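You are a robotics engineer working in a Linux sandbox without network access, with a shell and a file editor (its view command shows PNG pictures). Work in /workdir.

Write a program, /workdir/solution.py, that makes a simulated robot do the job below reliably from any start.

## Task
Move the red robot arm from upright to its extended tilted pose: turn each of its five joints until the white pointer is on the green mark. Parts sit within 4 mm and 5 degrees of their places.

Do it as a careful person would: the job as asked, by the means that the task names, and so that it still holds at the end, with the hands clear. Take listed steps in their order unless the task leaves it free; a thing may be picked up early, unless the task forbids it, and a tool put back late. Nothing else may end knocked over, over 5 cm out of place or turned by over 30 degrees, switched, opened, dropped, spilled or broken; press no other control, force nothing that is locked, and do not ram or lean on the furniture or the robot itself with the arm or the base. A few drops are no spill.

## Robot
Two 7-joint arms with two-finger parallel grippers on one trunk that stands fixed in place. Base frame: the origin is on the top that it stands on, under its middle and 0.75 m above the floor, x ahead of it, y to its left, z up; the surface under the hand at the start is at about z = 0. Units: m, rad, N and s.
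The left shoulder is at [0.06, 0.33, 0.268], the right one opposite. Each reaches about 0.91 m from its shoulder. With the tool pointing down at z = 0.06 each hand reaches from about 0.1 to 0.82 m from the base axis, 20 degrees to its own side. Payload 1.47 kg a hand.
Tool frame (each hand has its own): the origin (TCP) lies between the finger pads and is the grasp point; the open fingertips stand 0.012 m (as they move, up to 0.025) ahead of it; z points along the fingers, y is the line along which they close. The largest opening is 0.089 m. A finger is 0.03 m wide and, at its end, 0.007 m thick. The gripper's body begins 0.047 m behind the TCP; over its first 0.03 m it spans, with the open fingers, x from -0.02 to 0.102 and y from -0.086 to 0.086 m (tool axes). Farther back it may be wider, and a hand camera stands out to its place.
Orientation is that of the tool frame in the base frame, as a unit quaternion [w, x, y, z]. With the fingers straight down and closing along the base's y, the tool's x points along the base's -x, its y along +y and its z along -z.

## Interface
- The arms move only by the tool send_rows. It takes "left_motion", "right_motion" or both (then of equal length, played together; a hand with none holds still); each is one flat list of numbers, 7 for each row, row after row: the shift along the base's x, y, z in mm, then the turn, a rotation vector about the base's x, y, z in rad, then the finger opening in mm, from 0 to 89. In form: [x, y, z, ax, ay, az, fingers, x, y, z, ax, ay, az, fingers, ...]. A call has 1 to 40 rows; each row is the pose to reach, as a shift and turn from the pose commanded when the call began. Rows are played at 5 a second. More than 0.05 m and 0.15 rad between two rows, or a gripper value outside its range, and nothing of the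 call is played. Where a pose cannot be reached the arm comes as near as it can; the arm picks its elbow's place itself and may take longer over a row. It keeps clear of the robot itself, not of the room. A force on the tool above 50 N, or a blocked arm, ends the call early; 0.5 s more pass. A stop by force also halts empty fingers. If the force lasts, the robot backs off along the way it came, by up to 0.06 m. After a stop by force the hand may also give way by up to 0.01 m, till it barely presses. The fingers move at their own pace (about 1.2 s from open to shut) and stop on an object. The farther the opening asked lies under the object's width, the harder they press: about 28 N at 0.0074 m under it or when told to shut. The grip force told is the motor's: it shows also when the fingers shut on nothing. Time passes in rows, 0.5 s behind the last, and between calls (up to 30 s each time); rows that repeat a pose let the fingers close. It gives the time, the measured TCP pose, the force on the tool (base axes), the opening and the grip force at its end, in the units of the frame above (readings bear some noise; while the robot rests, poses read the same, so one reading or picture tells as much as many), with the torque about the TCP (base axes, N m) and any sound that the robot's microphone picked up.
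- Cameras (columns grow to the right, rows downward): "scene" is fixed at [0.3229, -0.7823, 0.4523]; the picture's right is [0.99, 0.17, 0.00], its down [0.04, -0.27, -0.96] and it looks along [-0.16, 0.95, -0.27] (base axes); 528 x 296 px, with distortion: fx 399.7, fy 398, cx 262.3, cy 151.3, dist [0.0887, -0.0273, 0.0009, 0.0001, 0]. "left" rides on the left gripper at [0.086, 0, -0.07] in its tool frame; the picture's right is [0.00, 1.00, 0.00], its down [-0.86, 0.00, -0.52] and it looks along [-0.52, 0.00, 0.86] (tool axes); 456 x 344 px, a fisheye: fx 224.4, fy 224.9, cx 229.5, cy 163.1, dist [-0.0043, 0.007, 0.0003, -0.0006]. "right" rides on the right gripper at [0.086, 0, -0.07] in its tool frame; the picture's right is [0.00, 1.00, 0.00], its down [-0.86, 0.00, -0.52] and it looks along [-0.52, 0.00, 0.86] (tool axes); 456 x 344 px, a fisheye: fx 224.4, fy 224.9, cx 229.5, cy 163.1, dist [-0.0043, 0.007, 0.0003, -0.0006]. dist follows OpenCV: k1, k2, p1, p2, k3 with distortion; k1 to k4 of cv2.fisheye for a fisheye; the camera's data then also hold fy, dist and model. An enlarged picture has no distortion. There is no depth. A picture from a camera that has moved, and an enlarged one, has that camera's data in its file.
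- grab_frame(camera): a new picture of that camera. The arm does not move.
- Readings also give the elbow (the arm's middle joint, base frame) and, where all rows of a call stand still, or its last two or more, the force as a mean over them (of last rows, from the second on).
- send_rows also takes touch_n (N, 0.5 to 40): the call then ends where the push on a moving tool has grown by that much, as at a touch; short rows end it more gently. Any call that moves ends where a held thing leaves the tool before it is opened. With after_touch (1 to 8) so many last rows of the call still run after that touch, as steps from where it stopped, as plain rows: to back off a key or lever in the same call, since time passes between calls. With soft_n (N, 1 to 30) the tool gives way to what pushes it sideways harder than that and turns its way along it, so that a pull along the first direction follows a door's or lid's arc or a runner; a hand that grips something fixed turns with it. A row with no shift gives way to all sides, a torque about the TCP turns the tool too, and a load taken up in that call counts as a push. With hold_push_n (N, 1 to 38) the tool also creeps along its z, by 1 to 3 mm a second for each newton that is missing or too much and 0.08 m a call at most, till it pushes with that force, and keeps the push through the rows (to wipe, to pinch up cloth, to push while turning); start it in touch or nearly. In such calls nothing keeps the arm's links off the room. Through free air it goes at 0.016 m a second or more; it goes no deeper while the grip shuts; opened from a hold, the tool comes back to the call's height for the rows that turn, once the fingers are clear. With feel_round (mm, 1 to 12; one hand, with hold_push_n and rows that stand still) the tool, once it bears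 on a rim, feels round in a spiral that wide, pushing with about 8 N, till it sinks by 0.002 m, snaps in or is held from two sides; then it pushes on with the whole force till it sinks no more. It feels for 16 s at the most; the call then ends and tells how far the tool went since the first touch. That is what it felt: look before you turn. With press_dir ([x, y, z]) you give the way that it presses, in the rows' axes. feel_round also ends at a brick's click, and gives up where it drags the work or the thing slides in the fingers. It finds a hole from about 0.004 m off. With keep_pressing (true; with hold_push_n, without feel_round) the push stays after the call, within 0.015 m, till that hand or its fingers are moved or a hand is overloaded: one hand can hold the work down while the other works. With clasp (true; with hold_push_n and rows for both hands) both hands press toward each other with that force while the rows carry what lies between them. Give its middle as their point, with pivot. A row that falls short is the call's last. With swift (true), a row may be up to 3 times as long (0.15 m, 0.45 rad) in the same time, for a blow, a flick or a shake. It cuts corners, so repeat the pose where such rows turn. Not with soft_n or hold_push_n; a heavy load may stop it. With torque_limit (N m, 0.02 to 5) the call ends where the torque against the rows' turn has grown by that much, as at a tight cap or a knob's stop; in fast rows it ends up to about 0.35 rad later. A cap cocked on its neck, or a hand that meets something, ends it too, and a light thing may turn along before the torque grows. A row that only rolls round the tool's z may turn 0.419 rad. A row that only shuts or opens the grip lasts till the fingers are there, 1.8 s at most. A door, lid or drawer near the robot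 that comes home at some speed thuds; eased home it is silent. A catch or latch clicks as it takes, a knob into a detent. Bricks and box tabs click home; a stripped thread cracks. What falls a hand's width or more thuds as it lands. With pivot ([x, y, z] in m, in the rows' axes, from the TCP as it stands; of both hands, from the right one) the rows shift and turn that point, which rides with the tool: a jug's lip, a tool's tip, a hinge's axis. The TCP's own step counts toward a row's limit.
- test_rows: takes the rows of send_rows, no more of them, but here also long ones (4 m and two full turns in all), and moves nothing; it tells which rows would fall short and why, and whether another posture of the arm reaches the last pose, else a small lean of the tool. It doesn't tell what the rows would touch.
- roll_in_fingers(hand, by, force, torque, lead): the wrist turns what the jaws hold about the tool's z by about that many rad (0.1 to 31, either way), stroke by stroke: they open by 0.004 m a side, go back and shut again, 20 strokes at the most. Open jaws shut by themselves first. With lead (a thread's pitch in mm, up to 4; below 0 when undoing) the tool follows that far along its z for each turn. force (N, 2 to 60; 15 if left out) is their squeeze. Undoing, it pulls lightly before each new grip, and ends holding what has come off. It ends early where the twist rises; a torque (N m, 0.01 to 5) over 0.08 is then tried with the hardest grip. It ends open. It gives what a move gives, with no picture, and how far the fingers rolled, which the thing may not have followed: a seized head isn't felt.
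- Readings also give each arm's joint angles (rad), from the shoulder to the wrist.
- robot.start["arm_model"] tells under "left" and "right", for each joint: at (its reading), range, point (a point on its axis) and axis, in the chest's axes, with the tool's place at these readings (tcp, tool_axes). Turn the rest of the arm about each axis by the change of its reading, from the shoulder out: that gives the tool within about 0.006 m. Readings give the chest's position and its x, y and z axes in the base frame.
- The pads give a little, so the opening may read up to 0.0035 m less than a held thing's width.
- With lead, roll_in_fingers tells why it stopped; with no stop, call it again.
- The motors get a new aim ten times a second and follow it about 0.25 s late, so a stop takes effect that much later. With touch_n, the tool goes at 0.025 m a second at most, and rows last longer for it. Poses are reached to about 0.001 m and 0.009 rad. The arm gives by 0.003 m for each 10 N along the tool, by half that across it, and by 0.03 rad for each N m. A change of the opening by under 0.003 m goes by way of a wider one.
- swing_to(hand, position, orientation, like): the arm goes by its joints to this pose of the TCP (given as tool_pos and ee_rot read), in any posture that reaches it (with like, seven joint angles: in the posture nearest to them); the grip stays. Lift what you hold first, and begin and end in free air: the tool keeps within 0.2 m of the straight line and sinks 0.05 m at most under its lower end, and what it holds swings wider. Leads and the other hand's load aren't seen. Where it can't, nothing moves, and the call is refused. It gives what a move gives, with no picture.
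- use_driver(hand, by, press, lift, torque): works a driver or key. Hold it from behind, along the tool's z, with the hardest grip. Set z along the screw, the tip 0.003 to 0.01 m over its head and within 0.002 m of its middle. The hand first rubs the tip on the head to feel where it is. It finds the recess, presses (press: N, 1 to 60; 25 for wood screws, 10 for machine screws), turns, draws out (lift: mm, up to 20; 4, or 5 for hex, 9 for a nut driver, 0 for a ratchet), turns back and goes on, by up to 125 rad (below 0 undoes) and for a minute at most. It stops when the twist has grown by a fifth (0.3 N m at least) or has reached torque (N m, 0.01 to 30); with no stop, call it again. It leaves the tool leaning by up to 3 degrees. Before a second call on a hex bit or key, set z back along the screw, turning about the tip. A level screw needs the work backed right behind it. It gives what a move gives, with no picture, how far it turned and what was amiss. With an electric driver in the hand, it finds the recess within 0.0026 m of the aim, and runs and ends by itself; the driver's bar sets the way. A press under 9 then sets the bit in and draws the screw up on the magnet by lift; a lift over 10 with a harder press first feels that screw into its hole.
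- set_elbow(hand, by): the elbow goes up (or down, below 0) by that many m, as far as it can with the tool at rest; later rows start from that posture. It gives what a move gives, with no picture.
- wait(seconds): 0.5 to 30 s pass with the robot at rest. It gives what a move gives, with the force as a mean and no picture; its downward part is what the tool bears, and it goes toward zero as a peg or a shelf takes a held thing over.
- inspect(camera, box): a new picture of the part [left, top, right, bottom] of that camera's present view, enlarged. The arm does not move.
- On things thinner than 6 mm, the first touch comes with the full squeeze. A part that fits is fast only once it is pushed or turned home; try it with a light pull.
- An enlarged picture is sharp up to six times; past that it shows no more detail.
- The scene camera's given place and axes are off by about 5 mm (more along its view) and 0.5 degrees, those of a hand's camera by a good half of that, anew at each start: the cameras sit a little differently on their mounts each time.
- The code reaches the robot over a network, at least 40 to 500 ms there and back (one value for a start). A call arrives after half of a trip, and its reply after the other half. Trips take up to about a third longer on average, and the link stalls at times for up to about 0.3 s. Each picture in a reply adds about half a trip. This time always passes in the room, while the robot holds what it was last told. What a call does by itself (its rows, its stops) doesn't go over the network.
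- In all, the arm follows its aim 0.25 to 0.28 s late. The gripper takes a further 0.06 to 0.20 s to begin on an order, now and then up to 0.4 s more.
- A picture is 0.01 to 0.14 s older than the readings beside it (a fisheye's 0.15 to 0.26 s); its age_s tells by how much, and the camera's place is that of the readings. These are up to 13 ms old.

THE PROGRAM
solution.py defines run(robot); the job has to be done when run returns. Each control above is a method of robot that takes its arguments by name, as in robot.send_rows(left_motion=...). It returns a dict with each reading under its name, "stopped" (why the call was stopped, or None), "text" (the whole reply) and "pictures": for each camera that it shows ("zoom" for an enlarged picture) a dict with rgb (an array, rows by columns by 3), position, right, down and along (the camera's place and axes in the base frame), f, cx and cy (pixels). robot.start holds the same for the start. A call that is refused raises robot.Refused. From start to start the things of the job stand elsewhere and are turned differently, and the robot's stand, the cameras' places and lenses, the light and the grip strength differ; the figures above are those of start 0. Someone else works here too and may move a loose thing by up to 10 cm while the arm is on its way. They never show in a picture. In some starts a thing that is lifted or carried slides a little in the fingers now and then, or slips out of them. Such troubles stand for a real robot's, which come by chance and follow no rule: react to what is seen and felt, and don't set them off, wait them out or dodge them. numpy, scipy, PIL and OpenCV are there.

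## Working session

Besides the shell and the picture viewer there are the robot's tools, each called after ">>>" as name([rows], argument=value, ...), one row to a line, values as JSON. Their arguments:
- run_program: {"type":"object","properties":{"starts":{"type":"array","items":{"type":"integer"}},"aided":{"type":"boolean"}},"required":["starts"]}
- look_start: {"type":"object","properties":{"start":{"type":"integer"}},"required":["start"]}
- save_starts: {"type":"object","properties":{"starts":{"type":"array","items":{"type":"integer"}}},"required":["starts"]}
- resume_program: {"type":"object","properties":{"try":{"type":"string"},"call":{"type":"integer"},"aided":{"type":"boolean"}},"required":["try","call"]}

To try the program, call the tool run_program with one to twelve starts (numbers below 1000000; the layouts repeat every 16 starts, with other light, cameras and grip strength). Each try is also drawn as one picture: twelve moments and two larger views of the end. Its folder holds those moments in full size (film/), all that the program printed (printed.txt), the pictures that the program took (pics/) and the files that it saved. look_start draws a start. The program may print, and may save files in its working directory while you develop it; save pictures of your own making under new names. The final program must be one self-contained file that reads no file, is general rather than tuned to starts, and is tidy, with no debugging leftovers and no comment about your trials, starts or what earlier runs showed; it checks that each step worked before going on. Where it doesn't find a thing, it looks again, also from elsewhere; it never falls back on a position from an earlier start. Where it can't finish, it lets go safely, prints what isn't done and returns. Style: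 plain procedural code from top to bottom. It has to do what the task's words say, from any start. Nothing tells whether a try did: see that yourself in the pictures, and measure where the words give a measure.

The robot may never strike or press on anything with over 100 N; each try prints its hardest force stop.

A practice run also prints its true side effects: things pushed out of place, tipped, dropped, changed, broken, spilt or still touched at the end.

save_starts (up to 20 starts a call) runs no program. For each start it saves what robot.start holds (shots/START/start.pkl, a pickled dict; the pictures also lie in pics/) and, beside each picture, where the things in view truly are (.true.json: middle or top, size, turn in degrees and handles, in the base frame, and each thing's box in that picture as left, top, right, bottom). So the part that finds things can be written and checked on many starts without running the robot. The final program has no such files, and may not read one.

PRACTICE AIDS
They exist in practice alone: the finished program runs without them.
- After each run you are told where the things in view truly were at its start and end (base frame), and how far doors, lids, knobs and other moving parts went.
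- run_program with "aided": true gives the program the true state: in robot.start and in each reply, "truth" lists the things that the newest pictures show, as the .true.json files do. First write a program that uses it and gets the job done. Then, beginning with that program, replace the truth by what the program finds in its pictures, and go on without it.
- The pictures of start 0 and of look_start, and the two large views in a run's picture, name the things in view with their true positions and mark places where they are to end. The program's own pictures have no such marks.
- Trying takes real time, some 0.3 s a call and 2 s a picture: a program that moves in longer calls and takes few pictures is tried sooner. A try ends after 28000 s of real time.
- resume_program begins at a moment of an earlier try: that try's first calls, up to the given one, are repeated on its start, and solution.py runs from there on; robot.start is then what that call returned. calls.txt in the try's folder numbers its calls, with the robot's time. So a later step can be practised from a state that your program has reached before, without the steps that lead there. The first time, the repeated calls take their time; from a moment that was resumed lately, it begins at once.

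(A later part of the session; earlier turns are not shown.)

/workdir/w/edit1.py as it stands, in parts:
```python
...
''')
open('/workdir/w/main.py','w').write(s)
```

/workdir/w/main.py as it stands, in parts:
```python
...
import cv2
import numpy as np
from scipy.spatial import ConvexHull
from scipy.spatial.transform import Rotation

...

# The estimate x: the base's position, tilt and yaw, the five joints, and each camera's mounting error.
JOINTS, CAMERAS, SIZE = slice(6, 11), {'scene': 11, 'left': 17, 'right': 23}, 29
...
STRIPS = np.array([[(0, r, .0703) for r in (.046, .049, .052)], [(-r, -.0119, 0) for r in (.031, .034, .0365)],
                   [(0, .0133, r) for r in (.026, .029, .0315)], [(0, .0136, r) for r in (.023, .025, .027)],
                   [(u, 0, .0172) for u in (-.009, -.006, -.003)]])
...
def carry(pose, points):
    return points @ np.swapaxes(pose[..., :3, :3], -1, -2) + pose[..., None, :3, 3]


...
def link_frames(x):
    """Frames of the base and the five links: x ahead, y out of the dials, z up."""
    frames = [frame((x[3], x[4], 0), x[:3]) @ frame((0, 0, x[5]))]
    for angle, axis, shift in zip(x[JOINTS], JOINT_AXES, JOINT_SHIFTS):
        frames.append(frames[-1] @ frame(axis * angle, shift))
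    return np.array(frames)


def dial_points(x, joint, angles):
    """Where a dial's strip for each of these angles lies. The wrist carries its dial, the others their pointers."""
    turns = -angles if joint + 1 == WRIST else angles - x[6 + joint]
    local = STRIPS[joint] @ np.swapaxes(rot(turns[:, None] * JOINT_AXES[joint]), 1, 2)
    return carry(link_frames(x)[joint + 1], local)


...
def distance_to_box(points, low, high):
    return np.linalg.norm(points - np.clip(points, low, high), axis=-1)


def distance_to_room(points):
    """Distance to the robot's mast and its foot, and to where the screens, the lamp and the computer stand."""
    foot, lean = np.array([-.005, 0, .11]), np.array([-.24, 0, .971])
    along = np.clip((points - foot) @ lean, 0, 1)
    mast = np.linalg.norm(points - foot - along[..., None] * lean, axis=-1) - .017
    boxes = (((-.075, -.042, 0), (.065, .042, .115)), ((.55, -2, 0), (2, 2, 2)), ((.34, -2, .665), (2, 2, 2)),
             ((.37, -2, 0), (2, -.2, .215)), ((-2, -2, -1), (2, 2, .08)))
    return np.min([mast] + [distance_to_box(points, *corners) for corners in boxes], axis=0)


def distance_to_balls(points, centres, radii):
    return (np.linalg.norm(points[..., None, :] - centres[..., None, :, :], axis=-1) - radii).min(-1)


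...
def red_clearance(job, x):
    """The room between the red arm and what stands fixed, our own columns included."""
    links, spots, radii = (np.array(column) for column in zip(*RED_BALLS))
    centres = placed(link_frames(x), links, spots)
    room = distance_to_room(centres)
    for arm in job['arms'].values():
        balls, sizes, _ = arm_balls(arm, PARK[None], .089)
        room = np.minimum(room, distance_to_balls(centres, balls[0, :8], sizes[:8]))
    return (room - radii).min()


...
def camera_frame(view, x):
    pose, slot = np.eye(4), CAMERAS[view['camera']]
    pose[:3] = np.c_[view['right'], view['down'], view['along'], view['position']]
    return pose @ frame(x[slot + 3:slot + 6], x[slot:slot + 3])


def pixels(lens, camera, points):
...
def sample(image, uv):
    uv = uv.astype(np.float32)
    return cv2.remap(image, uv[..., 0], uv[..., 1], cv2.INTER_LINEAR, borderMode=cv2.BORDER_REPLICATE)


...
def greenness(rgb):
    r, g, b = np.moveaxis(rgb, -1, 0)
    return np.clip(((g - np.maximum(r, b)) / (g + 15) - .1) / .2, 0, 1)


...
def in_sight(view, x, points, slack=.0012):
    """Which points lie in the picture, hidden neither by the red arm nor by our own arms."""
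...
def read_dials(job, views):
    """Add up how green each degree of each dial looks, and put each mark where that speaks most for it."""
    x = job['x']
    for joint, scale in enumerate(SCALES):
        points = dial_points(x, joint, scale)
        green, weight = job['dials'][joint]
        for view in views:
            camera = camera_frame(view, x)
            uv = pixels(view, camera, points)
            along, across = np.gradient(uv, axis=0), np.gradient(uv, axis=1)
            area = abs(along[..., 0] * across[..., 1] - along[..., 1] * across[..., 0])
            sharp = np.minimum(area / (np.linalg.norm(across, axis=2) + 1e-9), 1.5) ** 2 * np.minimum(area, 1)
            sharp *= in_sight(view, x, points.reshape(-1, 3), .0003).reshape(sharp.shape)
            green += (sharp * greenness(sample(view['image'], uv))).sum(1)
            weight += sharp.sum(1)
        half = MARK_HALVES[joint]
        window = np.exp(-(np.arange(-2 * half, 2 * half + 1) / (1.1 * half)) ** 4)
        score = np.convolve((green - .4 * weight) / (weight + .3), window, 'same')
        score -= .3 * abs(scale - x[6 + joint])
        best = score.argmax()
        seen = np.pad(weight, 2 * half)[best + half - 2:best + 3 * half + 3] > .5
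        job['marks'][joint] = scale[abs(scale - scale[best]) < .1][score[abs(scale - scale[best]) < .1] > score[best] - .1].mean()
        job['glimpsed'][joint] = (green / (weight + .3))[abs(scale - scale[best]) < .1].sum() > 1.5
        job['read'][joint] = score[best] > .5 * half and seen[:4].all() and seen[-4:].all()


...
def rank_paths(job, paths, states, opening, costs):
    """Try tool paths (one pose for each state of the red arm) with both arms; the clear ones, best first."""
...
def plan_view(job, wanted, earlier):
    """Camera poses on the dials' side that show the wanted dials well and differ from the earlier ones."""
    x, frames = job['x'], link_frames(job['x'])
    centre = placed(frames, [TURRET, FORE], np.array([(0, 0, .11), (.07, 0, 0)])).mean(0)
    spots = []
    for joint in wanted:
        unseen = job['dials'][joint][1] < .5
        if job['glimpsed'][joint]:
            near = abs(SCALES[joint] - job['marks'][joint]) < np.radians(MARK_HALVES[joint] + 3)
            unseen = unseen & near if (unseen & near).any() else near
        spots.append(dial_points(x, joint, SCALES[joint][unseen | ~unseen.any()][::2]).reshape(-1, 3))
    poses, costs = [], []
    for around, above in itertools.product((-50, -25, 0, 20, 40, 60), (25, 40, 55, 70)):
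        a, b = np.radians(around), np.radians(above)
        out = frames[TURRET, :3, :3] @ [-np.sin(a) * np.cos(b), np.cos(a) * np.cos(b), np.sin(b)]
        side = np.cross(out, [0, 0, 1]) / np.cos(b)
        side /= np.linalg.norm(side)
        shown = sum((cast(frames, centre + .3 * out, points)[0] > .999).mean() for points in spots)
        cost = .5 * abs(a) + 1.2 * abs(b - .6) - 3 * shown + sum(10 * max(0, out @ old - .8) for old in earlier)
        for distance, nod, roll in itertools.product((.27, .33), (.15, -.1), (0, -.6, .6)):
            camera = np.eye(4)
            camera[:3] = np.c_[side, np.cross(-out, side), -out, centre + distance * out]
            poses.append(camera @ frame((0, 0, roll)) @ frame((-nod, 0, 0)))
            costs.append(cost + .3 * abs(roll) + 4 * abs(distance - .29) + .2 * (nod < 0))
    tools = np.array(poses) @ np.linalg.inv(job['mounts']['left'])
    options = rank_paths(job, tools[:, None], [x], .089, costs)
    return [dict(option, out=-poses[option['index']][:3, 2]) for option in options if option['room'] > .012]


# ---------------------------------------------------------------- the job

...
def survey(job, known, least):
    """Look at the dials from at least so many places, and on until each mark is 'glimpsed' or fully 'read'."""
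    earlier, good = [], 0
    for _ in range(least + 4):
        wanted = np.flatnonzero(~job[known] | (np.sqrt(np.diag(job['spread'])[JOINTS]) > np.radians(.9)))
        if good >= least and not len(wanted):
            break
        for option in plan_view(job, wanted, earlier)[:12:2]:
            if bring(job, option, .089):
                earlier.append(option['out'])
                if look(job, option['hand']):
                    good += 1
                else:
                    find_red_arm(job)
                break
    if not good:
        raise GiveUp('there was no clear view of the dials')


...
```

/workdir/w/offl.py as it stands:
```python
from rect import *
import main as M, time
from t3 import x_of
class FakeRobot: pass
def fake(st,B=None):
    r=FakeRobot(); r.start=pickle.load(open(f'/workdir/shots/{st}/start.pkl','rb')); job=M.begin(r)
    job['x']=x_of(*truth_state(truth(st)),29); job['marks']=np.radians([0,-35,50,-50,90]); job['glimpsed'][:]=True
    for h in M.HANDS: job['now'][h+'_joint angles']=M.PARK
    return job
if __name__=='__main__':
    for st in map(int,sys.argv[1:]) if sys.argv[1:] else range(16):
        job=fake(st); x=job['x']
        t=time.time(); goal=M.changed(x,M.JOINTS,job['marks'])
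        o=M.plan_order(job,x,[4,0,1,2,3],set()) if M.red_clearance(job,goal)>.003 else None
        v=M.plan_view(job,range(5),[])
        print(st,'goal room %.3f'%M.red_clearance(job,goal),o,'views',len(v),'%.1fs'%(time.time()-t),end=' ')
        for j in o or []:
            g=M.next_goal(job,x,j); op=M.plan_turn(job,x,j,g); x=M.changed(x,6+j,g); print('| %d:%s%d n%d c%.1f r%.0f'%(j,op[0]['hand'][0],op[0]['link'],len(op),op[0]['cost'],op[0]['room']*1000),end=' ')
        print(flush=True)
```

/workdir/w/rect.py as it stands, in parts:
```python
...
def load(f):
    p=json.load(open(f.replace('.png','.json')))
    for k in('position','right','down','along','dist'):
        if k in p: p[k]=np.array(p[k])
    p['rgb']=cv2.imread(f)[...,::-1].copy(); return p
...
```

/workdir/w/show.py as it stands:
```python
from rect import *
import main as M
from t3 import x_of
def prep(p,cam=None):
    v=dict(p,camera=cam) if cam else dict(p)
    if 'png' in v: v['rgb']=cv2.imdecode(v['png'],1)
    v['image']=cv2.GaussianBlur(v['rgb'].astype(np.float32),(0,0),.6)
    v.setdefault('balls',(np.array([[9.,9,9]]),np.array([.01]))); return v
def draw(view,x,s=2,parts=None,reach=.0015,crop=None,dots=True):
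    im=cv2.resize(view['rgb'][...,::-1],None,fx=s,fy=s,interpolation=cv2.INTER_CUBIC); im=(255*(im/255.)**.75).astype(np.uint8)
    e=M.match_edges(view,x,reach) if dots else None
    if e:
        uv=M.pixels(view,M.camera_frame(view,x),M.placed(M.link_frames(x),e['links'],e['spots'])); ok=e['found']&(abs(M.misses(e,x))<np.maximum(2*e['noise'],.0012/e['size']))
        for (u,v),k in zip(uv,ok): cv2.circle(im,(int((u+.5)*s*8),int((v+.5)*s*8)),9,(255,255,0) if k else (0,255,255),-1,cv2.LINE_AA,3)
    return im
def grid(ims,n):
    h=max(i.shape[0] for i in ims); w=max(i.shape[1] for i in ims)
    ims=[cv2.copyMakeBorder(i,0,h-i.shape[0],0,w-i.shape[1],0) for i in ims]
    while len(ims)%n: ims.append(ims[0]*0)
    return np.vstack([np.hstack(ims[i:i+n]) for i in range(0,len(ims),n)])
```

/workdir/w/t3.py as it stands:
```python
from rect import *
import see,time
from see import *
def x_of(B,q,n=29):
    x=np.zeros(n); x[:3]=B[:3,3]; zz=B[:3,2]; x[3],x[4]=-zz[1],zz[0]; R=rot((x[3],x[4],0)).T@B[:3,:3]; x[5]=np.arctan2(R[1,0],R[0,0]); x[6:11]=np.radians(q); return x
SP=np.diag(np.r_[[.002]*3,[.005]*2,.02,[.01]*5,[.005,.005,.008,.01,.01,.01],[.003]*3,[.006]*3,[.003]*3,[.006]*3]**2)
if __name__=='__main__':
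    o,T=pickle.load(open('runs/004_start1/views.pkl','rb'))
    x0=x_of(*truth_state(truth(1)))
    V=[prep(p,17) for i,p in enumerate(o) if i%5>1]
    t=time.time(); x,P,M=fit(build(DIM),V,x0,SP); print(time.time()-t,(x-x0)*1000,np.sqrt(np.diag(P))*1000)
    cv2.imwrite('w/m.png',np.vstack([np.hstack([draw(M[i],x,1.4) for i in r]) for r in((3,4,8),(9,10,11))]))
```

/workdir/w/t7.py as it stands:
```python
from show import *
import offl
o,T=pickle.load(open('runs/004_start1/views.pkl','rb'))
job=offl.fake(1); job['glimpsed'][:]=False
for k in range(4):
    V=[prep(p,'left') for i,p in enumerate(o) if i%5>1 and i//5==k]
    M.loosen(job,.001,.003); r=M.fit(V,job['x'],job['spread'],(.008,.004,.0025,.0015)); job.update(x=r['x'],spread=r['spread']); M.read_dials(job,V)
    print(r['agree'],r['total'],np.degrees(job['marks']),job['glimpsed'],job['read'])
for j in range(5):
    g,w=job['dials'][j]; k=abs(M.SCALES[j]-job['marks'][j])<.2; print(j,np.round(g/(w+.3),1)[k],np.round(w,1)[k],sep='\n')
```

```bash
cd /workdir; cat >> w/t7.py <<'E'
g,w=job['dials'][3]; k=abs(M.SCALES[3]+.85)<.2; print(np.degrees(M.SCALES[3][k]),np.round(g/(w+.3),1)[k],np.round(w,1)[k],sep='\n')
x=job['x']
for i in (9,14,19):
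    v=prep(o[i],'left'); print(i)
    for r in (.025,.026,.027,.028,.029):
        M.STRIPS[3,2,2]=r; P=M.dial_points(x,3,M.SCALES[3][k])[:,2]; uv=M.pixels(v,M.camera_frame(v,x),P)
        print(r,np.round(M.greenness(M.sample(v['image'],uv[None])[0]),1)*np.where(M.in_sight(v,x,P,.0003),1,-1))
E
python w/t7.py | tail -21
```

```text
[-60. -59. -58. -57. -56. -55. -54. -53. -52. -51. -50. -49. -48. -47. -46. -45. -44. -43. -42. -41. -40. -39. -38.]
[0.  0.  0.  0.  0.  0.  0.  0.  0.  0.5 0.6 0.5 0.5 0.5 0.2 0.  0.  0.  0.  0.  0.  0.  0. ]
[0.  0.  0.  0.  0.  0.6 0.6 3.6 4.2 4.2 5.2 7.3 7.3 7.3 8.2 9.4 9.5 9.5 9.5 9.6 9.6 9.6 9.6]
9
0.025 [-0. -0. -0. -0. -0. -0. -0. -0. -0. -0.  0.  0.  0.  0.  0.  0.  0.  0.  0.  0.  0.  0.  0.]
0.026 [-0.  -0.  -0.  -0.  -0.  -0.  -0.  -0.  -0.   0.   0.   0.   0.2  0.3  0.1  0.   0.   0.   0.   0.   0.   0.   0. ]
0.027 [-0.  -0.  -0.  -0.  -0.  -0.  -0.   0.   0.   0.5  1.   1.   1.   1.   0.4  0.   0.   0.   0.   0.   0.   0.   0. ]
0.028 [-0.  -0.  -0.  -0.  -0.  -0.   0.   0.2  1.   1.   1.   1.   1.   0.8  0.2  0.   0.   0.   0.   0.   0.   0.   0. ]
0.029 [-0.  -0.  -0.  -0.  -0.   0.   0.   0.6  1.   1.   1.   0.8  0.4  0.   0.   0.   0.   0.   0.   0.   0.   0.   0. ]
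14
0.025 [-0. -0. -0. -0. -0. -0. -0. -0. -0. -0.  0.  0.  0.  0.  0.  0.  0.  0.  0.  0.  0.  0.  0.]
0.026 [-0.  -0.  -0.  -0.  -0.  -0.  -0.  -0.  -0.   0.   0.   0.   0.6  0.5  0.   0.   0.   0.   0.   0.   0.   0.   0. ]
0.027 [-0.  -0.  -0.  -0.  -0.  -0.  -0.   0.   0.   0.1  1.   1.   1.   0.8  0.   0.   0.   0.   0.   0.   0.   0.   0. ]
0.028 [-0.  -0.  -0.  -0.  -0.  -0.   0.   0.   0.   0.8  1.   0.9  0.6  0.2  0.   0.   0.   0.   0.   0.   0.   0.   0. ]
0.029 [-0. -0. -0. -0.  0.  0.  0.  0.  0.  0.  0.  0.  0.  0.  0.  0.  0.  0.  0.  0.  0.  0.  0.]
19
0.025 [-0.  -0.  -0.  -0.  -0.  -0.  -0.  -0.   0.   0.   0.   0.   0.2  0.6  0.3  0.   0.   0.   0.   0.   0.   0.   0. ]
0.026 [-0.  -0.  -0.  -0.  -0.  -0.   0.   0.   0.   0.   0.   0.8  1.   1.   0.6  0.   0.   0.   0.   0.   0.   0.   0. ]
0.027 [-0.  -0.  -0.  -0.  -0.   0.   0.   0.   0.   0.8  1.   1.   1.   1.   0.6  0.   0.   0.   0.   0.   0.   0.   0. ]
0.028 [-0.  -0.  -0.   0.   0.   0.   0.   0.   0.6  1.   1.   1.   1.   1.   0.4  0.   0.   0.   0.   0.   0.   0.   0. ]
0.029 [-0.  -0.   0.   0.   0.   0.   0.   0.   0.1  0.3  0.6  0.6  0.5  0.3  0.   0.   0.   0.   0.   0.   0.   0.   0. ]
```

```bash
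cd /workdir; cat > w/ed.py <<'E'
class Ed:
    def __init__(s,f='/workdir/w/main.py'): s.f=f; s.s=open(f).read()
    def between(s,a,b,new):
        assert s.s.count(a)==1,(a,s.s.count(a))
        i=s.s.index(a); j=s.s.index(b,i) if b else len(s.s); s.s=s.s[:i]+new+s.s[j:]
    def rep(s,a,b):
        assert s.s.count(a)==1,(a,s.s.count(a)); s.s=s.s.replace(a,b)
    def save(s): open(s.f,'w').write(s.s)
E
cd w; python - <<'E'
from ed import Ed
e=Ed()
e.rep("""            sharp *= in_sight(view, x, points.reshape(-1, 3), .0003).reshape(sharp.shape)
""","""            sharp *= minimum_filter1d(in_sight(view, x, points.reshape(-1, 3), .0003).reshape(sharp.shape), 5, axis=0)
""")
e.rep("import numpy as np\n","import numpy as np\nfrom scipy.ndimage import minimum_filter1d\n")
e.rep("(green - .4 * weight)","(green - .3 * weight)")
e.rep("(.023, .025, .027)","(.0235, .0255, .0272)")
e.between("def distance_to_room","def distance_to_balls",'''def distance_to_mast(points):
    foot, lean = np.array([-.005, 0, .11]), np.array([-.24, 0, .971])
    along = np.clip((points - foot) @ lean, 0, 1)
    pole = np.linalg.norm(points - foot - along[..., None] * lean, axis=-1) - .017
    return np.minimum(pole, distance_to_box(points, (-.075, -.042, 0), (.065, .042, .115)))


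def distance_to_room(points):
    """Distance to the robot's mast and to the zones of the screens, the lamp, the computer and the desk."""
    zones = (((.55, -2, 0), (2, 2, 2)), ((.34, -2, .665), (2, 2, 2)), ((.37, -2, 0), (2, -.255, .21)), ((-2, -2, -1), (2, 2, .08)))
    return np.min([distance_to_mast(points)] + [distance_to_box(points, *corners) for corners in zones], axis=0)


''')
e.rep("room = distance_to_room(centres)","room = distance_to_mast(centres)")
e.between("    options = rank_paths(job, tools[:, None]","# ---------------------------------------------------------------- the job",'''    for batch in np.array_split(np.argsort(costs), 5):
        options = rank_paths(job, tools[batch, None], [x], .089, np.array(costs)[batch])
        distinct = {option['index']: option for option in options[::-1] if option['room'] > .012}
        for option in sorted(distinct.values(), key=lambda option: option['cost'])[:4]:
            yield dict(option, out=-poses[batch[option['index']]][:3, 2])


''')
e.rep("for option in plan_view(job, wanted, earlier)[:12:2]:","for option in plan_view(job, wanted, earlier):")
e.save()
e=Ed('offl.py'); e.rep("v=M.plan_view(job,range(5),[])","v=[next(M.plan_view(job,range(5),[]))]"); e.save()
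E
cd ..; python w/t7.py | head -4; python w/offl.py 14; printf "import sys; sys.path.insert(0,'/workdir/w')\nfrom dev import run\n" > solution.py
```

```text
[162. 151. 245. 173.  28.  65.] [188. 160. 254. 281.  71.  84.] [  0.  -33.5  49.5 -51.   89.5] [ True  True  True  True  True] [ True False  True False  True]
[165. 136. 275. 238.  31.  15.] [171. 152. 285. 332.  45.  60.] [  0.  -35.   50.  -51.   89.5] [ True  True  True  True  True] [ True  True  True False False]
[188. 149. 237. 202.  27. 108.] [189. 178. 241. 265.  64. 121.] [  0.  -35.   49.5 -51.5  90. ] [ True  True  True  True  True] [ True  True  True False  True]
[279. 148. 303. 375.  54.  94.] [330. 178. 334. 455.  76. 113.] [  0. -35.  50. -51.  90.] [ True  True  True  True  True] [ True  True  True False  True]
14 goal room 0.200 [4, 4, 0, 1, 2, 3] views 1 7.3s | 4:r5 n49 c-0.7 r33 | 4:r5 n50 c-0.5 r26 | 0:l3 n129 c-0.9 r33 | 1:r2 n96 c-0.9 r30 | 2:r3 n53 c-0.9 r26 | 3:r5 n32 c-0.2 r0 
```

>>> run_program(starts=[0,12,14], aided=true)

```text
start 0: the program ran to its end; ended at 429 s after 258 calls; force stops 0; side effects: none; picture: runs/009_start0/film.png
truly, at the start (base frame, m): robot arm middle [0.203, -0.025, 0.051], turned 93.0 degrees; gripper middle [0.338, -0.147, 0.27], turned to -0.0 degrees (shut -30.0, open 150.0); forearm middle [0.259, -0.045, 0.271], turned to -0.4 degrees (shut -30.0, open 80.0); wrist middle [0.303, -0.114, 0.27], turned to -0.1 degrees (shut -90.0, open 60.0); upper door latch middle [0.429, -0.365, 0.184], turned to 0.0 degrees (shut 0.0, open 90.0); upper arm middle [0.202, -0.026, 0.21], turned to -0.0 degrees (shut -70.0, open 25.0); monitor middle [0.624, 0.027, 0.347], turned to 0.0 degrees (shut -12.0, open 12.0); monitor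 power button middle [0.602, -0.203, 0.213], slid to -0.0 (shut 0.0, open 0.002); arm turret middle [0.19, -0.04, 0.121], turned to 45.0 degrees (shut -100.0, open 100.0); space key middle [0.471, 0.051, 0.031], slid to -0.0 (shut 0.0, open 0.004); alt key middle [0.471, 0.123, 0.03], slid to -0.0 (shut 0.0, open 0.004); letter v key middle [0.49, 0.073, 0.032], slid to -0.0 (shut 0.0, open 0.004); letter b key middle [0.49, 0.054, 0.032], slid to -0.0 (shut 0.0, open 0.004); letter c key middle [0.49, 0.092, 0.032], slid to -0.0 (shut 0.0, open 0.004); computer side door middle [0.562, -0.372, 0.106], turned to 0.0 degrees (shut 0.0, open 50.0); letter n key middle [0.49, 0.035, 0.032], slid to -0.0 (shut 0.0, open 0.004)
truly, at the end (base frame, m): robot arm middle [0.203, -0.025, 0.051], turned 93.0 degrees; wrist middle [0.217, -0.226, 0.264], turned to -56.7 degrees (shut -90.0, open 60.0); gripper middle [0.218, -0.261, 0.231], turned to 90.8 degrees (shut -30.0, open 150.0); forearm middle [0.234, -0.152, 0.26], turned to 47.6 degrees (shut -30.0, open 80.0); upper door latch middle [0.429, -0.365, 0.184], turned to 0.0 degrees (shut 0.0, open 90.0); upper arm middle [0.205, -0.065, 0.198], turned to -35.0 degrees (shut -70.0, open 25.0)
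truly, parts that move: gripper turns from -30 (shut) to 150 (open) degrees: -0 at the start, -0 to 91.3 on the way, 90.8 at the end; forearm turns from -30 (shut) to 80 (open) degrees: -0.4 at the start, -0.4 to 47.8 on the way, 47.6 at the end; wrist turns from -90 (shut) to 60 (open) degrees: -0.1 at the start, -56.7 to 0.1 on the way, -56.7 at the end; upper door latch turns from 0 (shut) to 90 (open) degrees: 0 at the start, 0 to 0 on the way, 0 at the end; upper arm turns from -70 (shut) to 25 (open) degrees: -0 at the start, -35.2 to 0.1 on the way, -35 at the end; monitor turns from -12 (shut) to 12 (open) degrees: 0 at the start, 0 to 0 on the way, 0 at the end; monitor power button slides from 0 (shut) to 2 (open) mm: -0 at the start, -0 to -0 on the way, -0 at the end; arm turret turns from -100 (shut) to 100 (open) degrees: 45 at the start, 0 to 45.2 on the way, 0.4 at the end
.4  16.3] tilt [ 0.  -0.1] yaw 273.2 q [  0.1 -35.1  48.  -50.6  91.6] marks [  0.  -34.5  49.5 -56.   89.5] [2 2 2 2 2] sd [1.7 1.7 1.7 1.8 1.8]
TURNED 3 False [ 0.1  1.3  1.7 -5.5 -2.2]
ORDER [4, 3] 0.8s
LOOK False b [203.3 -26.8  16.6] tilt [-0.8 -0.2] yaw 273.4 q [ -0.1 -35.8  47.8 -50.5  91.7] marks [  0.  -34.5  49.5 -56.   89.5] [2 2 2 2 2] sd [1.9 2.  1.9 2.3 2.7]
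TURNED 4 False [ 0.   1.4  1.6 -5.5 -2.2]
ORDER [3] 0.5s
LOOK False b [203.3 -27.1  16.7] tilt [-0.7 -0.2] yaw 273.3 q [ -0.  -35.9  47.9 -50.5  91.7] marks [  0.  -34.5  49.5 -56.   89.5] [2 2 2 2 2] sd [1.9 2.  1.9 2.3 2.9]
TURNED 3 False [ 0.3  1.4  1.5 -5.3 -2. ]
ORDER [3] 0.4s
LOOK False b [203.2 -26.8  16.7] tilt [-0.7 -0.2] yaw 273.5 q [ -0.3 -35.9  48.  -50.7  91.5] marks [  0.  -34.5  49.5 -56.   89.5] [2 2 2 2 2] sd [1.9 2.  1.9 2.3 2.9]
TURNED 3 False [ 0.2  1.6  1.4 -5.2 -1.9]
ORDER [3] 0.7s
cpu 154 wall 430
['LOOK True b [203.1 -26.1  16.6] tilt [-0.  -0.1] yaw 273.2 q [  0.5 -35.   47.3 -56.8  91.2] marks [  0.  -34.5  49.5 -56.   89.5] [2 2 2 2 2] sd [0.3 0.2 0.3 0.5 0.7]']

start 12: the program ran to its end; ended at 255 s after 148 calls; force stops 0; side effects: none; picture: runs/009_start12/film.png
truly, at the start (base frame, m): robot arm middle [0.161, -0.013, 0.05], turned 71.0 degrees; gripper middle [0.225, -0.178, 0.271], turned to -0.0 degrees (shut -30.0, open 150.0); wrist middle [0.205, -0.134, 0.271], turned to -0.2 degrees (shut -90.0, open 60.0); forearm middle [0.191, -0.054, 0.271], turned to -0.3 degrees (shut -30.0, open 80.0); monitor middle [0.574, -0.023, 0.347], turned to 0.0 degrees (shut -12.0, open 12.0); monitor power button middle [0.552, -0.252, 0.213], slid to -0.0 (shut 0.0, open 0.002); upper arm middle [0.149, -0.014, 0.208], turned to -0.5 degrees (shut -70.0, open 25.0); upper door latch middle [0.379, -0.415, 0.184], turned to 0.0 degrees (shut 0.0, open 90.0); ctrl key middle [0.421, 0.121, 0.03], slid to -0.0 (shut 0.0, open 0.004); function key middle [0.421, 0.097, 0.03], slid to -0.0 (shut 0.0, open 0.004); shift key middle [0.44, 0.111, 0.032], slid to -0.0 (shut 0.0, open 0.004); caps lock key middle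 [0.459, 0.116, 0.033], slid to -0.0 (shut 0.0, open 0.004); alt key middle [0.421, 0.073, 0.03], slid to -0.0 (shut 0.0, open 0.004); letter z key middle [0.44, 0.08, 0.032], slid to -0.0 (shut 0.0, open 0.004); letter a key middle [0.459, 0.09, 0.033], slid to -0.0 (shut 0.0, open 0.004); tab key middle [0.478, 0.118, 0.035], slid to -0.0 (shut 0.0, open 0.004)
truly, at the end (base frame, m): robot arm middle [0.161, -0.013, 0.05], turned 71.0 degrees; upper door latch middle [0.379, -0.415, 0.184], turned to 0.0 degrees (shut 0.0, open 90.0); wrist middle [0.084, -0.2, 0.266], turned to -60.6 degrees (shut -90.0, open 60.0); gripper middle [0.074, -0.232, 0.231], turned to 91.3 degrees (shut -30.0, open 150.0); forearm middle [0.128, -0.139, 0.261], turned to 49.2 degrees (shut -30.0, open 80.0); monitor power button middle [0.552, -0.252, 0.213], slid to -0.0 (shut 0.0, open 0.002); upper arm middle [0.138, -0.049, 0.196], turned to -33.3 degrees (shut -70.0, open 25.0)
truly, parts that move: gripper turns from -30 (shut) to 150 (open) degrees: -0 at the start, -0 to 92 on the way, 91.3 at the end; wrist turns from -90 (shut) to 60 (open) degrees: -0.2 at the start, -60.6 to 1.3 on the way, -60.6 at the end; forearm turns from -30 (shut) to 80 (open) degrees: -0.3 at the start, -2 to 49.2 on the way, 49.2 at the end; monitor turns from -12 (shut) to 12 (open) degrees: 0 at the start, 0 to 0 on the way, 0 at the end; monitor power button slides from 0 (shut) to 2 (open) mm: -0 at the start, -0 to -0 on the way, -0 at the end; upper arm turns from -70 (shut) to 25 (open) degrees: -0.5 at the start, -34 to -0.5 on the way, -33.3 at the end; upper door latch turns from 0 (shut) to 90 (open) degrees: 0 at the start, 0 to 0 on the way, 0 at the end; ctrl key slides from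 0 (shut) to 4 (open) mm: -0 at the start, -0 to -0 on the way, -0 at the end
ORDER [4, 4, 0, 3, 1, 2] 6.9s
ORDER None 0.2s
Stopped: there is no room to turn the remaining joints
Not done: the wrist is 5 degrees off its mark.
cpu 39 wall 206
['LOOK True b [164.3 -12.8  15.7] tilt [ 0.  -4.1] yaw 250.5 q [  0.8 -33.4  49.1 -59.8  91.8] marks [  0.  -34.5  50.  -54.5  90.5] [2 2 2 2 2] sd [0.9 0.3 0.2 0.4 1.5]']

start 14: the program ran to its end; ended at 197 s after 160 calls; force stops 0; side effects: none; picture: runs/009_start14/film.png
truly, at the start (base frame, m): robot arm middle [0.197, -0.076, 0.051], turned 143.0 degrees; gripper middle [0.378, -0.051, 0.27], turned to -0.0 degrees (shut -30.0, open 150.0); wrist middle [0.329, -0.057, 0.27], turned to -0.1 degrees (shut -90.0, open 60.0); upper door latch middle [0.429, -0.465, 0.184], turned to 0.0 degrees (shut 0.0, open 90.0); monitor middle [0.624, -0.073, 0.347], turned to 0.0 degrees (shut -12.0, open 12.0); forearm middle [0.249, -0.046, 0.271], turned to -0.4 degrees (shut -30.0, open 80.0); computer side door middle [0.562, -0.472, 0.106], turned to 0.0 degrees (shut 0.0, open 50.0); upper arm middle [0.198, -0.077, 0.21], turned to -0.0 degrees (shut -70.0, open 25.0); lower door latch middle [0.429, -0.465, 0.031], turned to -0.0 degrees (shut 0.0, open 90.0); computer middle [0.567, -0.542, 0.101], turned -92.0 degrees; letter v key middle [0.49, -0.027, 0.032], slid to -0.0 (shut 0.0, open 0.004); letter c key middle [0.49, -0.008, 0.032], slid to -0.0 (shut 0.0, open 0.004); letter b key middle [0.49, -0.046, 0.032], slid to -0.0 (shut 0.0, open 0.004); space key middle [0.471, -0.049, 0.031], slid to -0.0 (shut 0.0, open 0.004); letter f key middle [0.509, -0.017, 0.033], slid to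 -0.0 (shut 0.0, open 0.004); letter g key middle [0.509, -0.036, 0.033], slid to -0.0 (shut 0.0, open 0.004)
truly, at the end (base frame, m): robot arm middle [0.197, -0.076, 0.051], turned 143.0 degrees; gripper middle [0.393, -0.221, 0.245], turned to 91.1 degrees (shut -30.0, open 150.0); wrist middle [0.36, -0.195, 0.27], turned to -45.1 degrees (shut -90.0, open 60.0); forearm middle [0.313, -0.133, 0.262], turned to 48.5 degrees (shut -30.0, open 80.0); upper door latch middle [0.429, -0.465, 0.184], turned to 0.0 degrees (shut 0.0, open 90.0); upper arm middle [0.228, -0.1, 0.198], turned to -34.5 degrees (shut -70.0, open 25.0); monitor middle [0.624, -0.073, 0.347], turned to 0.0 degrees (shut -12.0, open 12.0); down arrow key middle [0.472, -0.237, 0.03], slid to -0.0 (shut 0.0, open 0.004); right arrow key middle [0.472, -0.256, 0.03], slid to -0.0 (shut 0.0, open 0.004); left arrow key middle [0.472, -0.218, 0.03], slid to -0.0 (shut 0.0, open 0.004); up arrow key middle [0.491, -0.237, 0.032], slid to -0.0 (shut 0.0, open 0.004); right ctrl key middle [0.472, -0.191, 0.03], slid to -0.0 (shut 0.0, open 0.004); menu key middle [0.472, -0.168, 0.03], slid to -0.0 (shut 0.0, open 0.004); right shift key middle [0.491, -0.177, 0.032], slid to -0.0 (shut 0.0, open 0.004); end key middle [0.529, -0.236, 0.034], slid to -0.0 (shut 0.0, open 0.004); enter key middle [0.51, -0.182, 0.033], slid to -0.0 (shut 0.0, open 0.004)
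truly, parts that move: gripper turns from -30 (shut) to 150 (open) degrees: -0 at the start, -0 to 91.1 on the way, 91.1 at the end; wrist turns from -90 (shut) to 60 (open) degrees: -0.1 at the start, -45.1 to 1.2 on the way, -45.1 at the end; upper door latch turns from 0 (shut) to 90 (open) degrees: 0 at the start, 0 to 0 on the way, 0 at the end; monitor turns from -12 (shut) to 12 (open) degrees: 0 at the start, 0 to 0 on the way, 0 at the end; forearm turns from -30 (shut) to 80 (open) degrees: -0.4 at the start, -0.5 to 49 on the way, 48.5 at the end; computer side door turns from 0 (shut) to 50 (open) degrees: 0 at the start, 0 to 0 on the way, 0 at the end; upper arm turns from -70 (shut) to 25 (open) degrees: -0 at the start, -34.6 to 0.1 on the way, -34.5 at the end; lower door latch turns from 0 (shut) to 90 (open) degrees: -0 at the start, -0 to -0 on the way, -0 at the end
ORDER [4, 4, 0, 1, 2, 3] 5.0s
ORDER [3] 0.4s
Stopped: the right arm found no clear way back
The hands are not clear: the right arm found no clear way back
Not done: the wrist is 13 degrees off its mark.
cpu 41 wall 191
['LOOK True b [198.3 -76.4  16.1] tilt [ 0. -0.] yaw 323.0 q [  0.5 -34.4  48.7 -45.2  90.8] marks [  0.  -35.   49.5 -58.5  90.5] [2 2 2 2 2] sd [0.4 0.3 0.3 0.4 0.9]']
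```

```bash
cd /workdir; cat > w/t8.py <<'E'
from show import *
ims=[]
def dial(v,x,joint=3,s=5):
    F=M.link_frames(x); W=F[M.WRIST]
    A,B=np.meshgrid(np.arange(-32*s,32*s)/s,np.arange(32*s,-32*s,-1)/s)
    X=M.carry(W,np.c_[A.ravel(),np.full(A.size,13.4),B.ravel()]/1000)
    uv=M.pixels(v,M.camera_frame(v,x),X).reshape(*A.shape,2).astype(np.float32)
    im=cv2.remap(v['rgb'][...,::-1].copy(),uv[...,0],uv[...,1],cv2.INTER_CUBIC); im=(255*(im/255.)**.5).astype(np.uint8)
    for a in range(-90,1,10): cv2.circle(im,(int(32*s+30*s*np.sin(np.radians(a))),int(32*s-30*s*np.cos(np.radians(a)))),2 if a!=-50 else 4,(255,255,0),-1)
    return im
for run in ('009_start0','009_start12','009_start14'):
    L=pickle.load(open(f'runs/{run}/log.pkl','rb')); c=[]
    for n,e in enumerate(L):
        if not e['ok']: continue
        for v in e['views']:
            W=M.link_frames(e['x'])[M.WRIST]; d=v['position']-W[:3,3]; res=v['f']/np.linalg.norm(d)*(d@W[:3,1])/np.linalg.norm(d)
            c.append((abs(e['x'][9])>.5,res,n,v,e['x']))
    for flag,k in((False,2),(True,4)):
        for _,res,n,v,x in sorted([a for a in c if a[0]==flag],key=lambda a:-a[1])[:k]:
            im=dial(prep(v),x); cv2.putText(im,'%d %s %.0f %.1f'%(n,v['camera'],res,np.degrees(x[9])),(3,315),0,.6,(255,255,255),2); ims.append(im)
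cv2.imwrite('w/m.png',grid(ims,6))
E
python w/t8.py; grep -h 'LOOK' runs/009_start12/log.txt | cut -c1-170
```

```text
LOOK None b [163.9  -9.9  12.5] tilt [ 0.3 -3.7] yaw 250.5 q [44.8  0.  -0.4 -0.3 -0. ] marks [45.  0.  0.  0.  0.] [0 0 0 0 0] sd [1.  0.9 0.8 1.  1.6]
LOOK True b [163.2 -11.9  13.2] tilt [ 0.2 -3.8] yaw 250.5 q [45.  -0.3 -0.2 -0.4 -0.2] marks [  0.  -34.5  37.5 -51.5  92.5] [2 2 0 1 1] sd [0.4 0.3 0.3 0.4 1.3]
LOOK True b [163.9 -12.2  13.7] tilt [ 0.3 -3.8] yaw 250.5 q [45.2 -0.3 -0.2 -0.5 -0.3] marks [  0.  -34.5  37.5 -51.5  91.5] [2 2 0 1 2] sd [0.3 0.2 0.2 0.3 1. ]
LOOK True b [163.6 -11.7  14.6] tilt [ 0.3 -3.9] yaw 250.5 q [45.2 -0.3 -0.2 -0.5 -0.4] marks [  0.  -34.5  49.  -50.5  91.5] [2 2 2 1 2] sd [0.3 0.2 0.2 0.3 0.9]
LOOK True b [163.6 -11.7  14.6] tilt [ 0.3 -3.9] yaw 250.5 q [45.2 -0.4 -0.2 -0.5 -0.3] marks [  0.  -34.5  49.  -50.5  91.5] [2 2 2 1 2] sd [0.3 0.2 0.2 0.3 0.7]
LOOK True b [163.4 -11.5  15.2] tilt [ 0.3 -3.9] yaw 250.4 q [45.4 -0.5 -0.4 -0.1 45.5] marks [  0.  -34.5  49.  -50.5  91.5] [2 2 2 1 2] sd [0.5 0.4 0.4 0.4 1.3]
LOOK True b [163.7 -11.8  15.4] tilt [ 0.3 -3.9] yaw 250.4 q [45.4 -0.5 -0.3 -0.  45.6] marks [  0.  -34.5  49.  -50.5  91.5] [2 2 2 1 2] sd [0.4 0.3 0.3 0.3 0.9]
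LOOK True b [163.4 -11.2  15.2] tilt [ 0.3 -3.9] yaw 250.4 q [45.6 -0.7 -0.6  0.4 91.4] marks [  0.  -34.5  49.  -50.5  91.5] [2 2 2 1 2] sd [0.6 0.5 0.5 0.4 1. ]
LOOK True b [163.8 -11.7  15.5] tilt [ 0.4 -3.9] yaw 250.5 q [45.5 -0.6 -0.8  0.7 91.5] marks [  0.  -34.5  49.  -50.5  91.5] [2 2 2 1 2] sd [0.4 0.3 0.3 0.4 0.9]
LOOK True b [164.2 -12.4  15.7] tilt [ 0.2 -4. ] yaw 250.4 q [ 0.3 -0.8 -1.3  0.7 91.4] marks [  0.  -34.5  49.  -50.5  91.5] [2 2 2 1 2] sd [0.5 0.3 0.2 0.4 1.1]
LOOK True b [164.  -12.1  15.3] tilt [ 0.2 -4. ] yaw 250.4 q [ 0.3 -0.8 -1.3  0.7 91.3] marks [  0.  -34.5  49.  -50.5  90.5] [2 2 2 1 2] sd [0.5 0.2 0.2 0.2 0.9]
LOOK True b [163.6 -11.2  15.1] tilt [ 0.3 -3.9] yaw 250.5 q [  0.4  -0.8  -1.5 -52.   91.3] marks [  0.  -34.5  49.  -50.5  90.5] [2 2 2 1 2] sd [0.7 0.3 0.4 0.3 0.9]
LOOK True b [164.2 -12.1  15.5] tilt [ 0.3 -3.9] yaw 250.4 q [  0.5  -0.7  -1.7 -51.8  91.3] marks [  0.  -34.5  49.  -54.   90.5] [2 2 2 2 2] sd [0.5 0.2 0.2 0.3 0.9]
LOOK True b [164.1 -12.1  15.6] tilt [ 0.3 -3.9] yaw 250.6 q [  0.5 -34.   -1.9 -52.   91.5] marks [  0.  -34.5  49.5 -54.5  90.5] [2 2 2 2 2] sd [0.6 0.2 0.2 0.4 1.1]
LOOK True b [164.  -11.9  15.5] tilt [ 0.2 -4. ] yaw 250.6 q [  0.6 -34.1  -1.9 -52.1  91.6] marks [  0.  -34.5  50.  -54.5  90.5] [2 2 2 2 2] sd [0.4 0.2 0.2 0.3 1. ]
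LOOK True b [164.3 -12.8  15.7] tilt [ 0.  -4.1] yaw 250.5 q [  0.8 -33.4  49.1 -59.8  91.8] marks [  0.  -34.5  50.  -54.5  90.5] [2 2 2 2 2] sd [0.9 0.3 0.2 0.4 1.5]
```

View /workdir/w/m.png

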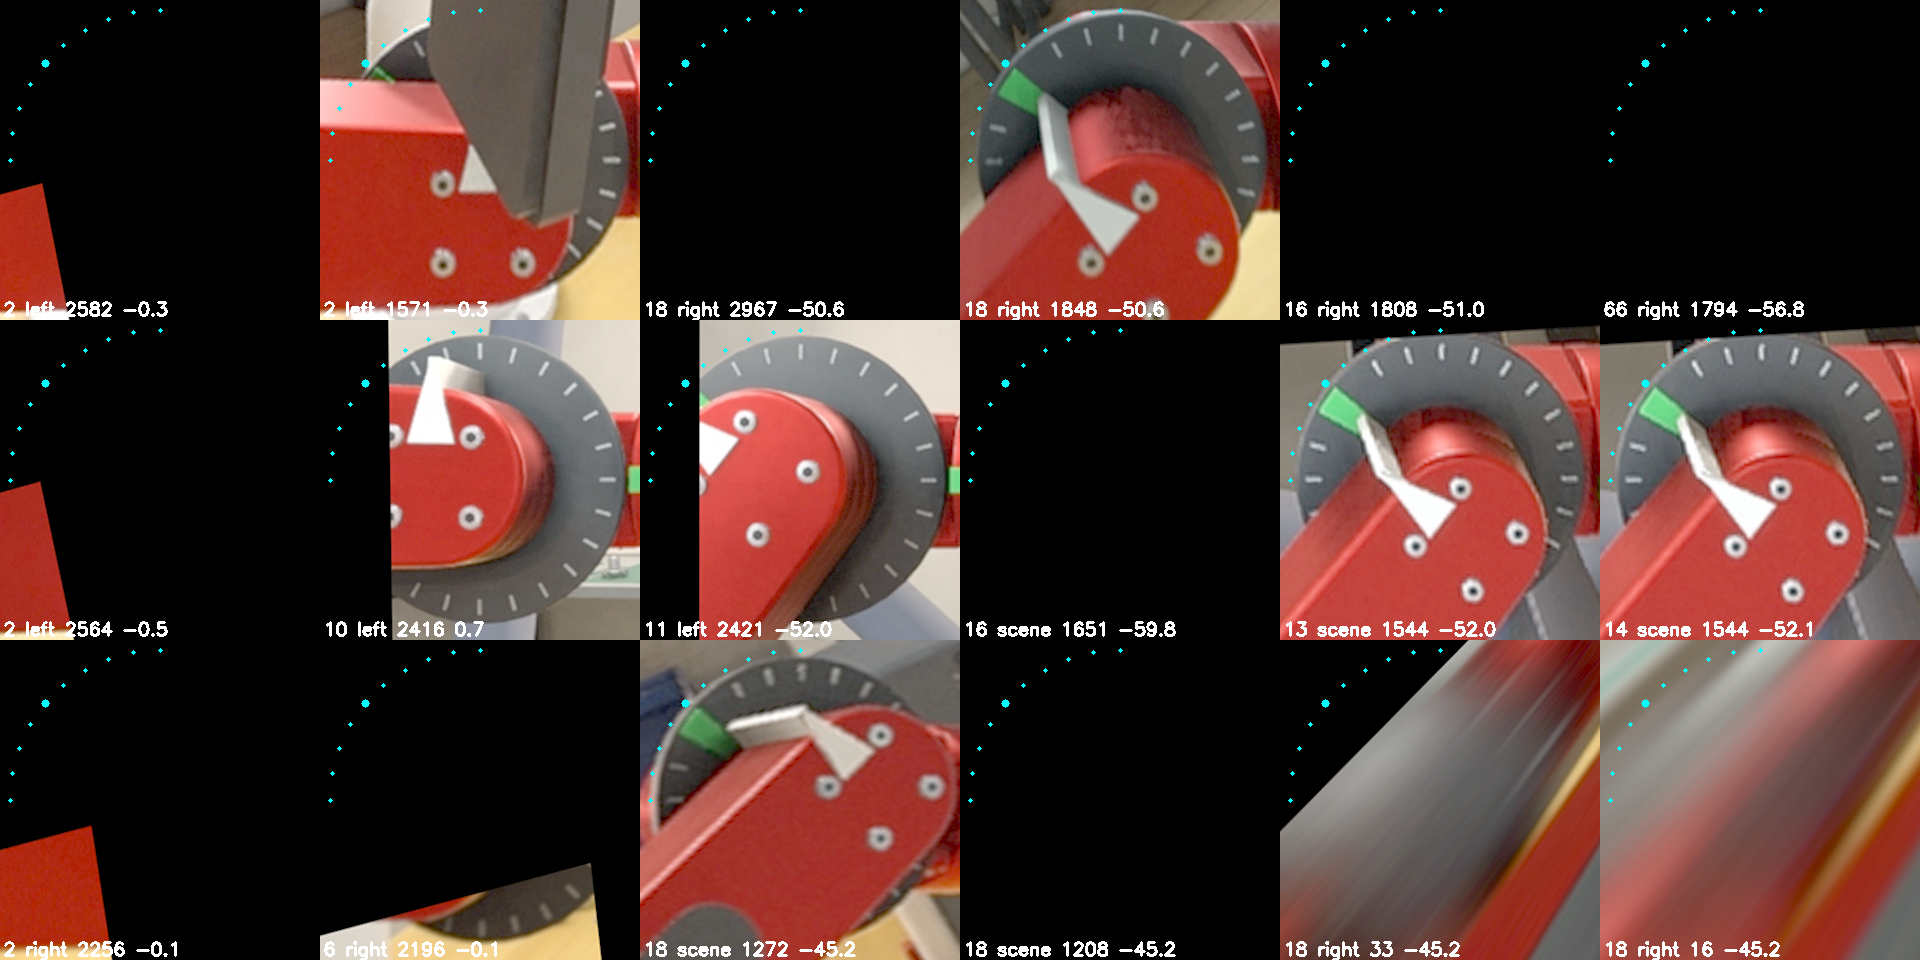

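```bash
cd /workdir; grep -v 'fit' runs/009_start12/log.txt | tail -22 | cut -c1-190; echo; grep -v 'fit' runs/009_start14/log.txt | tail -26 | cut -c1-190; ls runs/009_start12/film
```

```text
   #127 t221 swing_to left [0.1228, -0.1554, 0.2733] F[1.0, 0.0, 0.6] open 0.0441 q[ 1.6  0.3 -0.1  1.6 -0.2  1.6  2.8] like-miss 0.03  
LOOK True b [164.  -11.9  15.5] tilt [ 0.2 -4. ] yaw 250.6 q [  0.6 -34.1  -1.9 -52.1  91.6] marks [  0.  -34.5  50.  -54.5  90.5] [2 2 2 2 2] sd [0.4 0.2 0.2 0.3 1. ]
  TRUE b [163.3 -12.5  14.8] tilt [ 0.2 -3.9] yaw -109.6 q [  0.8 -34.   -2.  -51.8  91.3] | err b [0.7 0.6 0.7] tilt [ 0.  -0.1] yaw 0.1 q [-0.2 -0.1  0.1 -0.3  0.3] tip [0.3 0.6 0.4]
   #133 test every row is in reach
   #134 t228 send_rows left [0.1234, -0.1537, 0.268] F[0.9, 0.0, -0.1] open 0.0441 q[ 1.6  0.3 -0.1  1.6 -0.2  1.6  2.8] rows 1  
   #135 t231 send_rows left [0.1326, -0.1401, 0.2164] F[0.3, 0.1, -0.3] open 0.0441 q[ 1.6  0.2 -0.1  1.8 -0.2  1.4  2.8] rows 3  
   #136 t233 send_rows left [0.1321, -0.1397, 0.2161] F[-2.2, 2.7, 0.9] open 0.018 q[ 1.6  0.2 -0.1  1.8 -0.2  1.4  2.8] rows 1  
   #137 t237 send_rows left [0.1269, -0.1406, 0.2692] F[0.0, 1.7, -10.5] open 0.018 q[ 1.6 -0.3 -0.2  2.5  0.4  0.4  2.2] rows 14  
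   #138 t239 send_rows left [0.1267, -0.1407, 0.2693] F[0.5, 0.6, -0.9] open 0.0436 q[ 1.6 -0.3 -0.2  2.5  0.4  0.4  2.2] rows 1  
   #139 t242 send_rows left [0.1342, -0.1079, 0.3181] F[-0.8, -0.2, -0.1] open 0.0436 q[ 1.5 -0.5 -0.2  2.5  0.4  0.6  2.3] rows 3  
LOOK True b [164.3 -12.8  15.7] tilt [ 0.  -4.1] yaw 250.5 q [  0.8 -33.4  49.1 -59.8  91.8] marks [  0.  -34.5  50.  -54.5  90.5] [2 2 2 2 2] sd [0.9 0.3 0.2 0.4 1.5]
  TRUE b [163.4 -12.7  15. ] tilt [ 0.1 -3.9] yaw -109.6 q [  0.9 -33.3  49.2 -60.6  91.3] | err b [ 0.9 -0.   0.7] tilt [-0.1 -0.3] yaw 0.2 q [-0.1 -0.1 -0.1  0.8  0.5] tip [-0.1 -0.2  0.6]
TURNED 2 True [-0.8 -1.1  0.9  5.3 -1.3]
ORDER None 0.2s
Stopped: there is no room to turn the remaining joints
   #148 t255 swing_to left [0.2494, 0.3841, 0.4703] F[-0.7, -0.5, 0.6] open 0.0436 q[ 0.5 -0.9 -0.4  1.9 -0.1  2.   1.7] like-miss 0.60  
The turret is on its mark, 0.8 degrees from the middle.
The shoulder is on its mark, 1.1 degrees from the middle.
The elbow is on its mark, 0.9 degrees from the middle.
Not done: the wrist is 5 degrees off its mark.
The claw roll is on its mark, 1.3 degrees from the middle.
cpu 39 wall 206

TURNED 2 True [ -0.4  -0.5   0.7 -88.4  -0.6]
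TURN 3 error -88.4
   #142 t178 swing_to right [0.3832, -0.2127, 0.3566] F[-0.4, 0.6, 0.4] open 0.0439 q[ 0.9 -0.6 -0.1  2.3 -0.6  1.4  1.5] like-miss 0.07  
LOOK True b [198.5 -76.   16.1] tilt [ 0.1 -0.1] yaw 323.1 q [  0.4 -34.5  48.8   0.8  91.1] marks [  0.  -35.   49.5 -87.5  90.5] [2 2 2 0 2] sd [0.4 0.2 0.2 0.3 0.9]
  TRUE b [197.  -76.   16.1] tilt [0.  0.1] yaw -37.1 q [  0.6 -34.6  49.    0.7  90.6] | err b [ 1.5 -0.  -0.1] tilt [ 0.1 -0.1] yaw 0.1 q [-0.2  0.1 -0.2  0.1  0.5] tip [ 0.6 -0.6  0.1]
   #148 test every row is in reach
   #149 t181 send_rows right [0.3857, -0.2146, 0.3515] F[-0.2, 0.1, -0.2] open 0.0462 q[ 0.9 -0.6 -0.1  2.3 -0.6  1.4  1.5] rows 1  
   #150 t184 send_rows right [0.4067, -0.2298, 0.3051] F[-0.4, 0.0, -0.1] open 0.0466 q[ 0.8 -0.6 -0.2  2.4 -0.7  1.2  1.5] rows 3  
   #151 t185 send_rows right [0.4068, -0.23, 0.3052] F[0.4, 0.6, -0.2] open 0.0199 q[ 0.8 -0.6 -0.2  2.4 -0.7  1.2  1.5] rows 1  
   #152 t188 send_rows right [0.4052, -0.2296, 0.2463] F[0.1, -2.1, 0.8] open 0.0199 q[ 1.  -0.3 -0.8  2.2  0.   1.4  0.9] rows 12  
   #153 t190 send_rows right [0.4051, -0.2297, 0.2462] F[-0.5, -0.3, 0.4] open 0.0473 q[ 1.  -0.3 -0.8  2.2  0.   1.4  0.9] rows 1  
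   #154 t193 send_rows right [0.4195, -0.2389, 0.3034] F[0.0, -0.5, 0.5] open 0.0473 q[ 1.  -0.3 -0.8  2.   0.   1.5  0.9] rows 3  
LOOK True b [198.3 -76.4  16.1] tilt [ 0. -0.] yaw 323.0 q [  0.5 -34.4  48.7 -45.2  90.8] marks [  0.  -35.   49.5 -58.5  90.5] [2 2 2 2 2] sd [0.4 0.3 0.3 0.4 0.9]
  TRUE b [197.2 -76.1  16.2] tilt [-0.  0.] yaw -37.2 q [  0.6 -34.5  48.5 -45.1  91.1] | err b [ 1.1 -0.3 -0.1] tilt [ 0.  -0.1] yaw 0.1 q [-0.1  0.1  0.2 -0.1 -0.3] tip [ 0.8 -0.3  0.6]
TURNED 3 True [ -0.5  -0.6   0.8 -13.3  -0.3]
ORDER [3] 0.4s
TURN 3 error -13.3
   #160 t197 send_rows right [0.4188, -0.2388, 0.3029] F[0.6, 0.9, 0.2] open 0.0701 q[ 1.  -0.3 -0.8  2.   0.   1.5  0.9] rows 1  
Stopped: the right arm found no clear way back
The hands are not clear: the right arm found no clear way back
The turret is on its mark, 0.5 degrees from the middle.
The shoulder is on its mark, 0.6 degrees from the middle.
The elbow is on its mark, 0.8 degrees from the middle.
Not done: the wrist is 13 degrees off its mark.
The claw roll is on its mark, 0.3 degrees from the middle.
cpu 41 wall 191
00_0s.png
01_22s.png
02_35s.png
03_63s.png
04_82s.png
05_101s.png
06_115s.png
07_138s.png
08_166s.png
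09_200s.png
10_224s.png
11_255s.png
```

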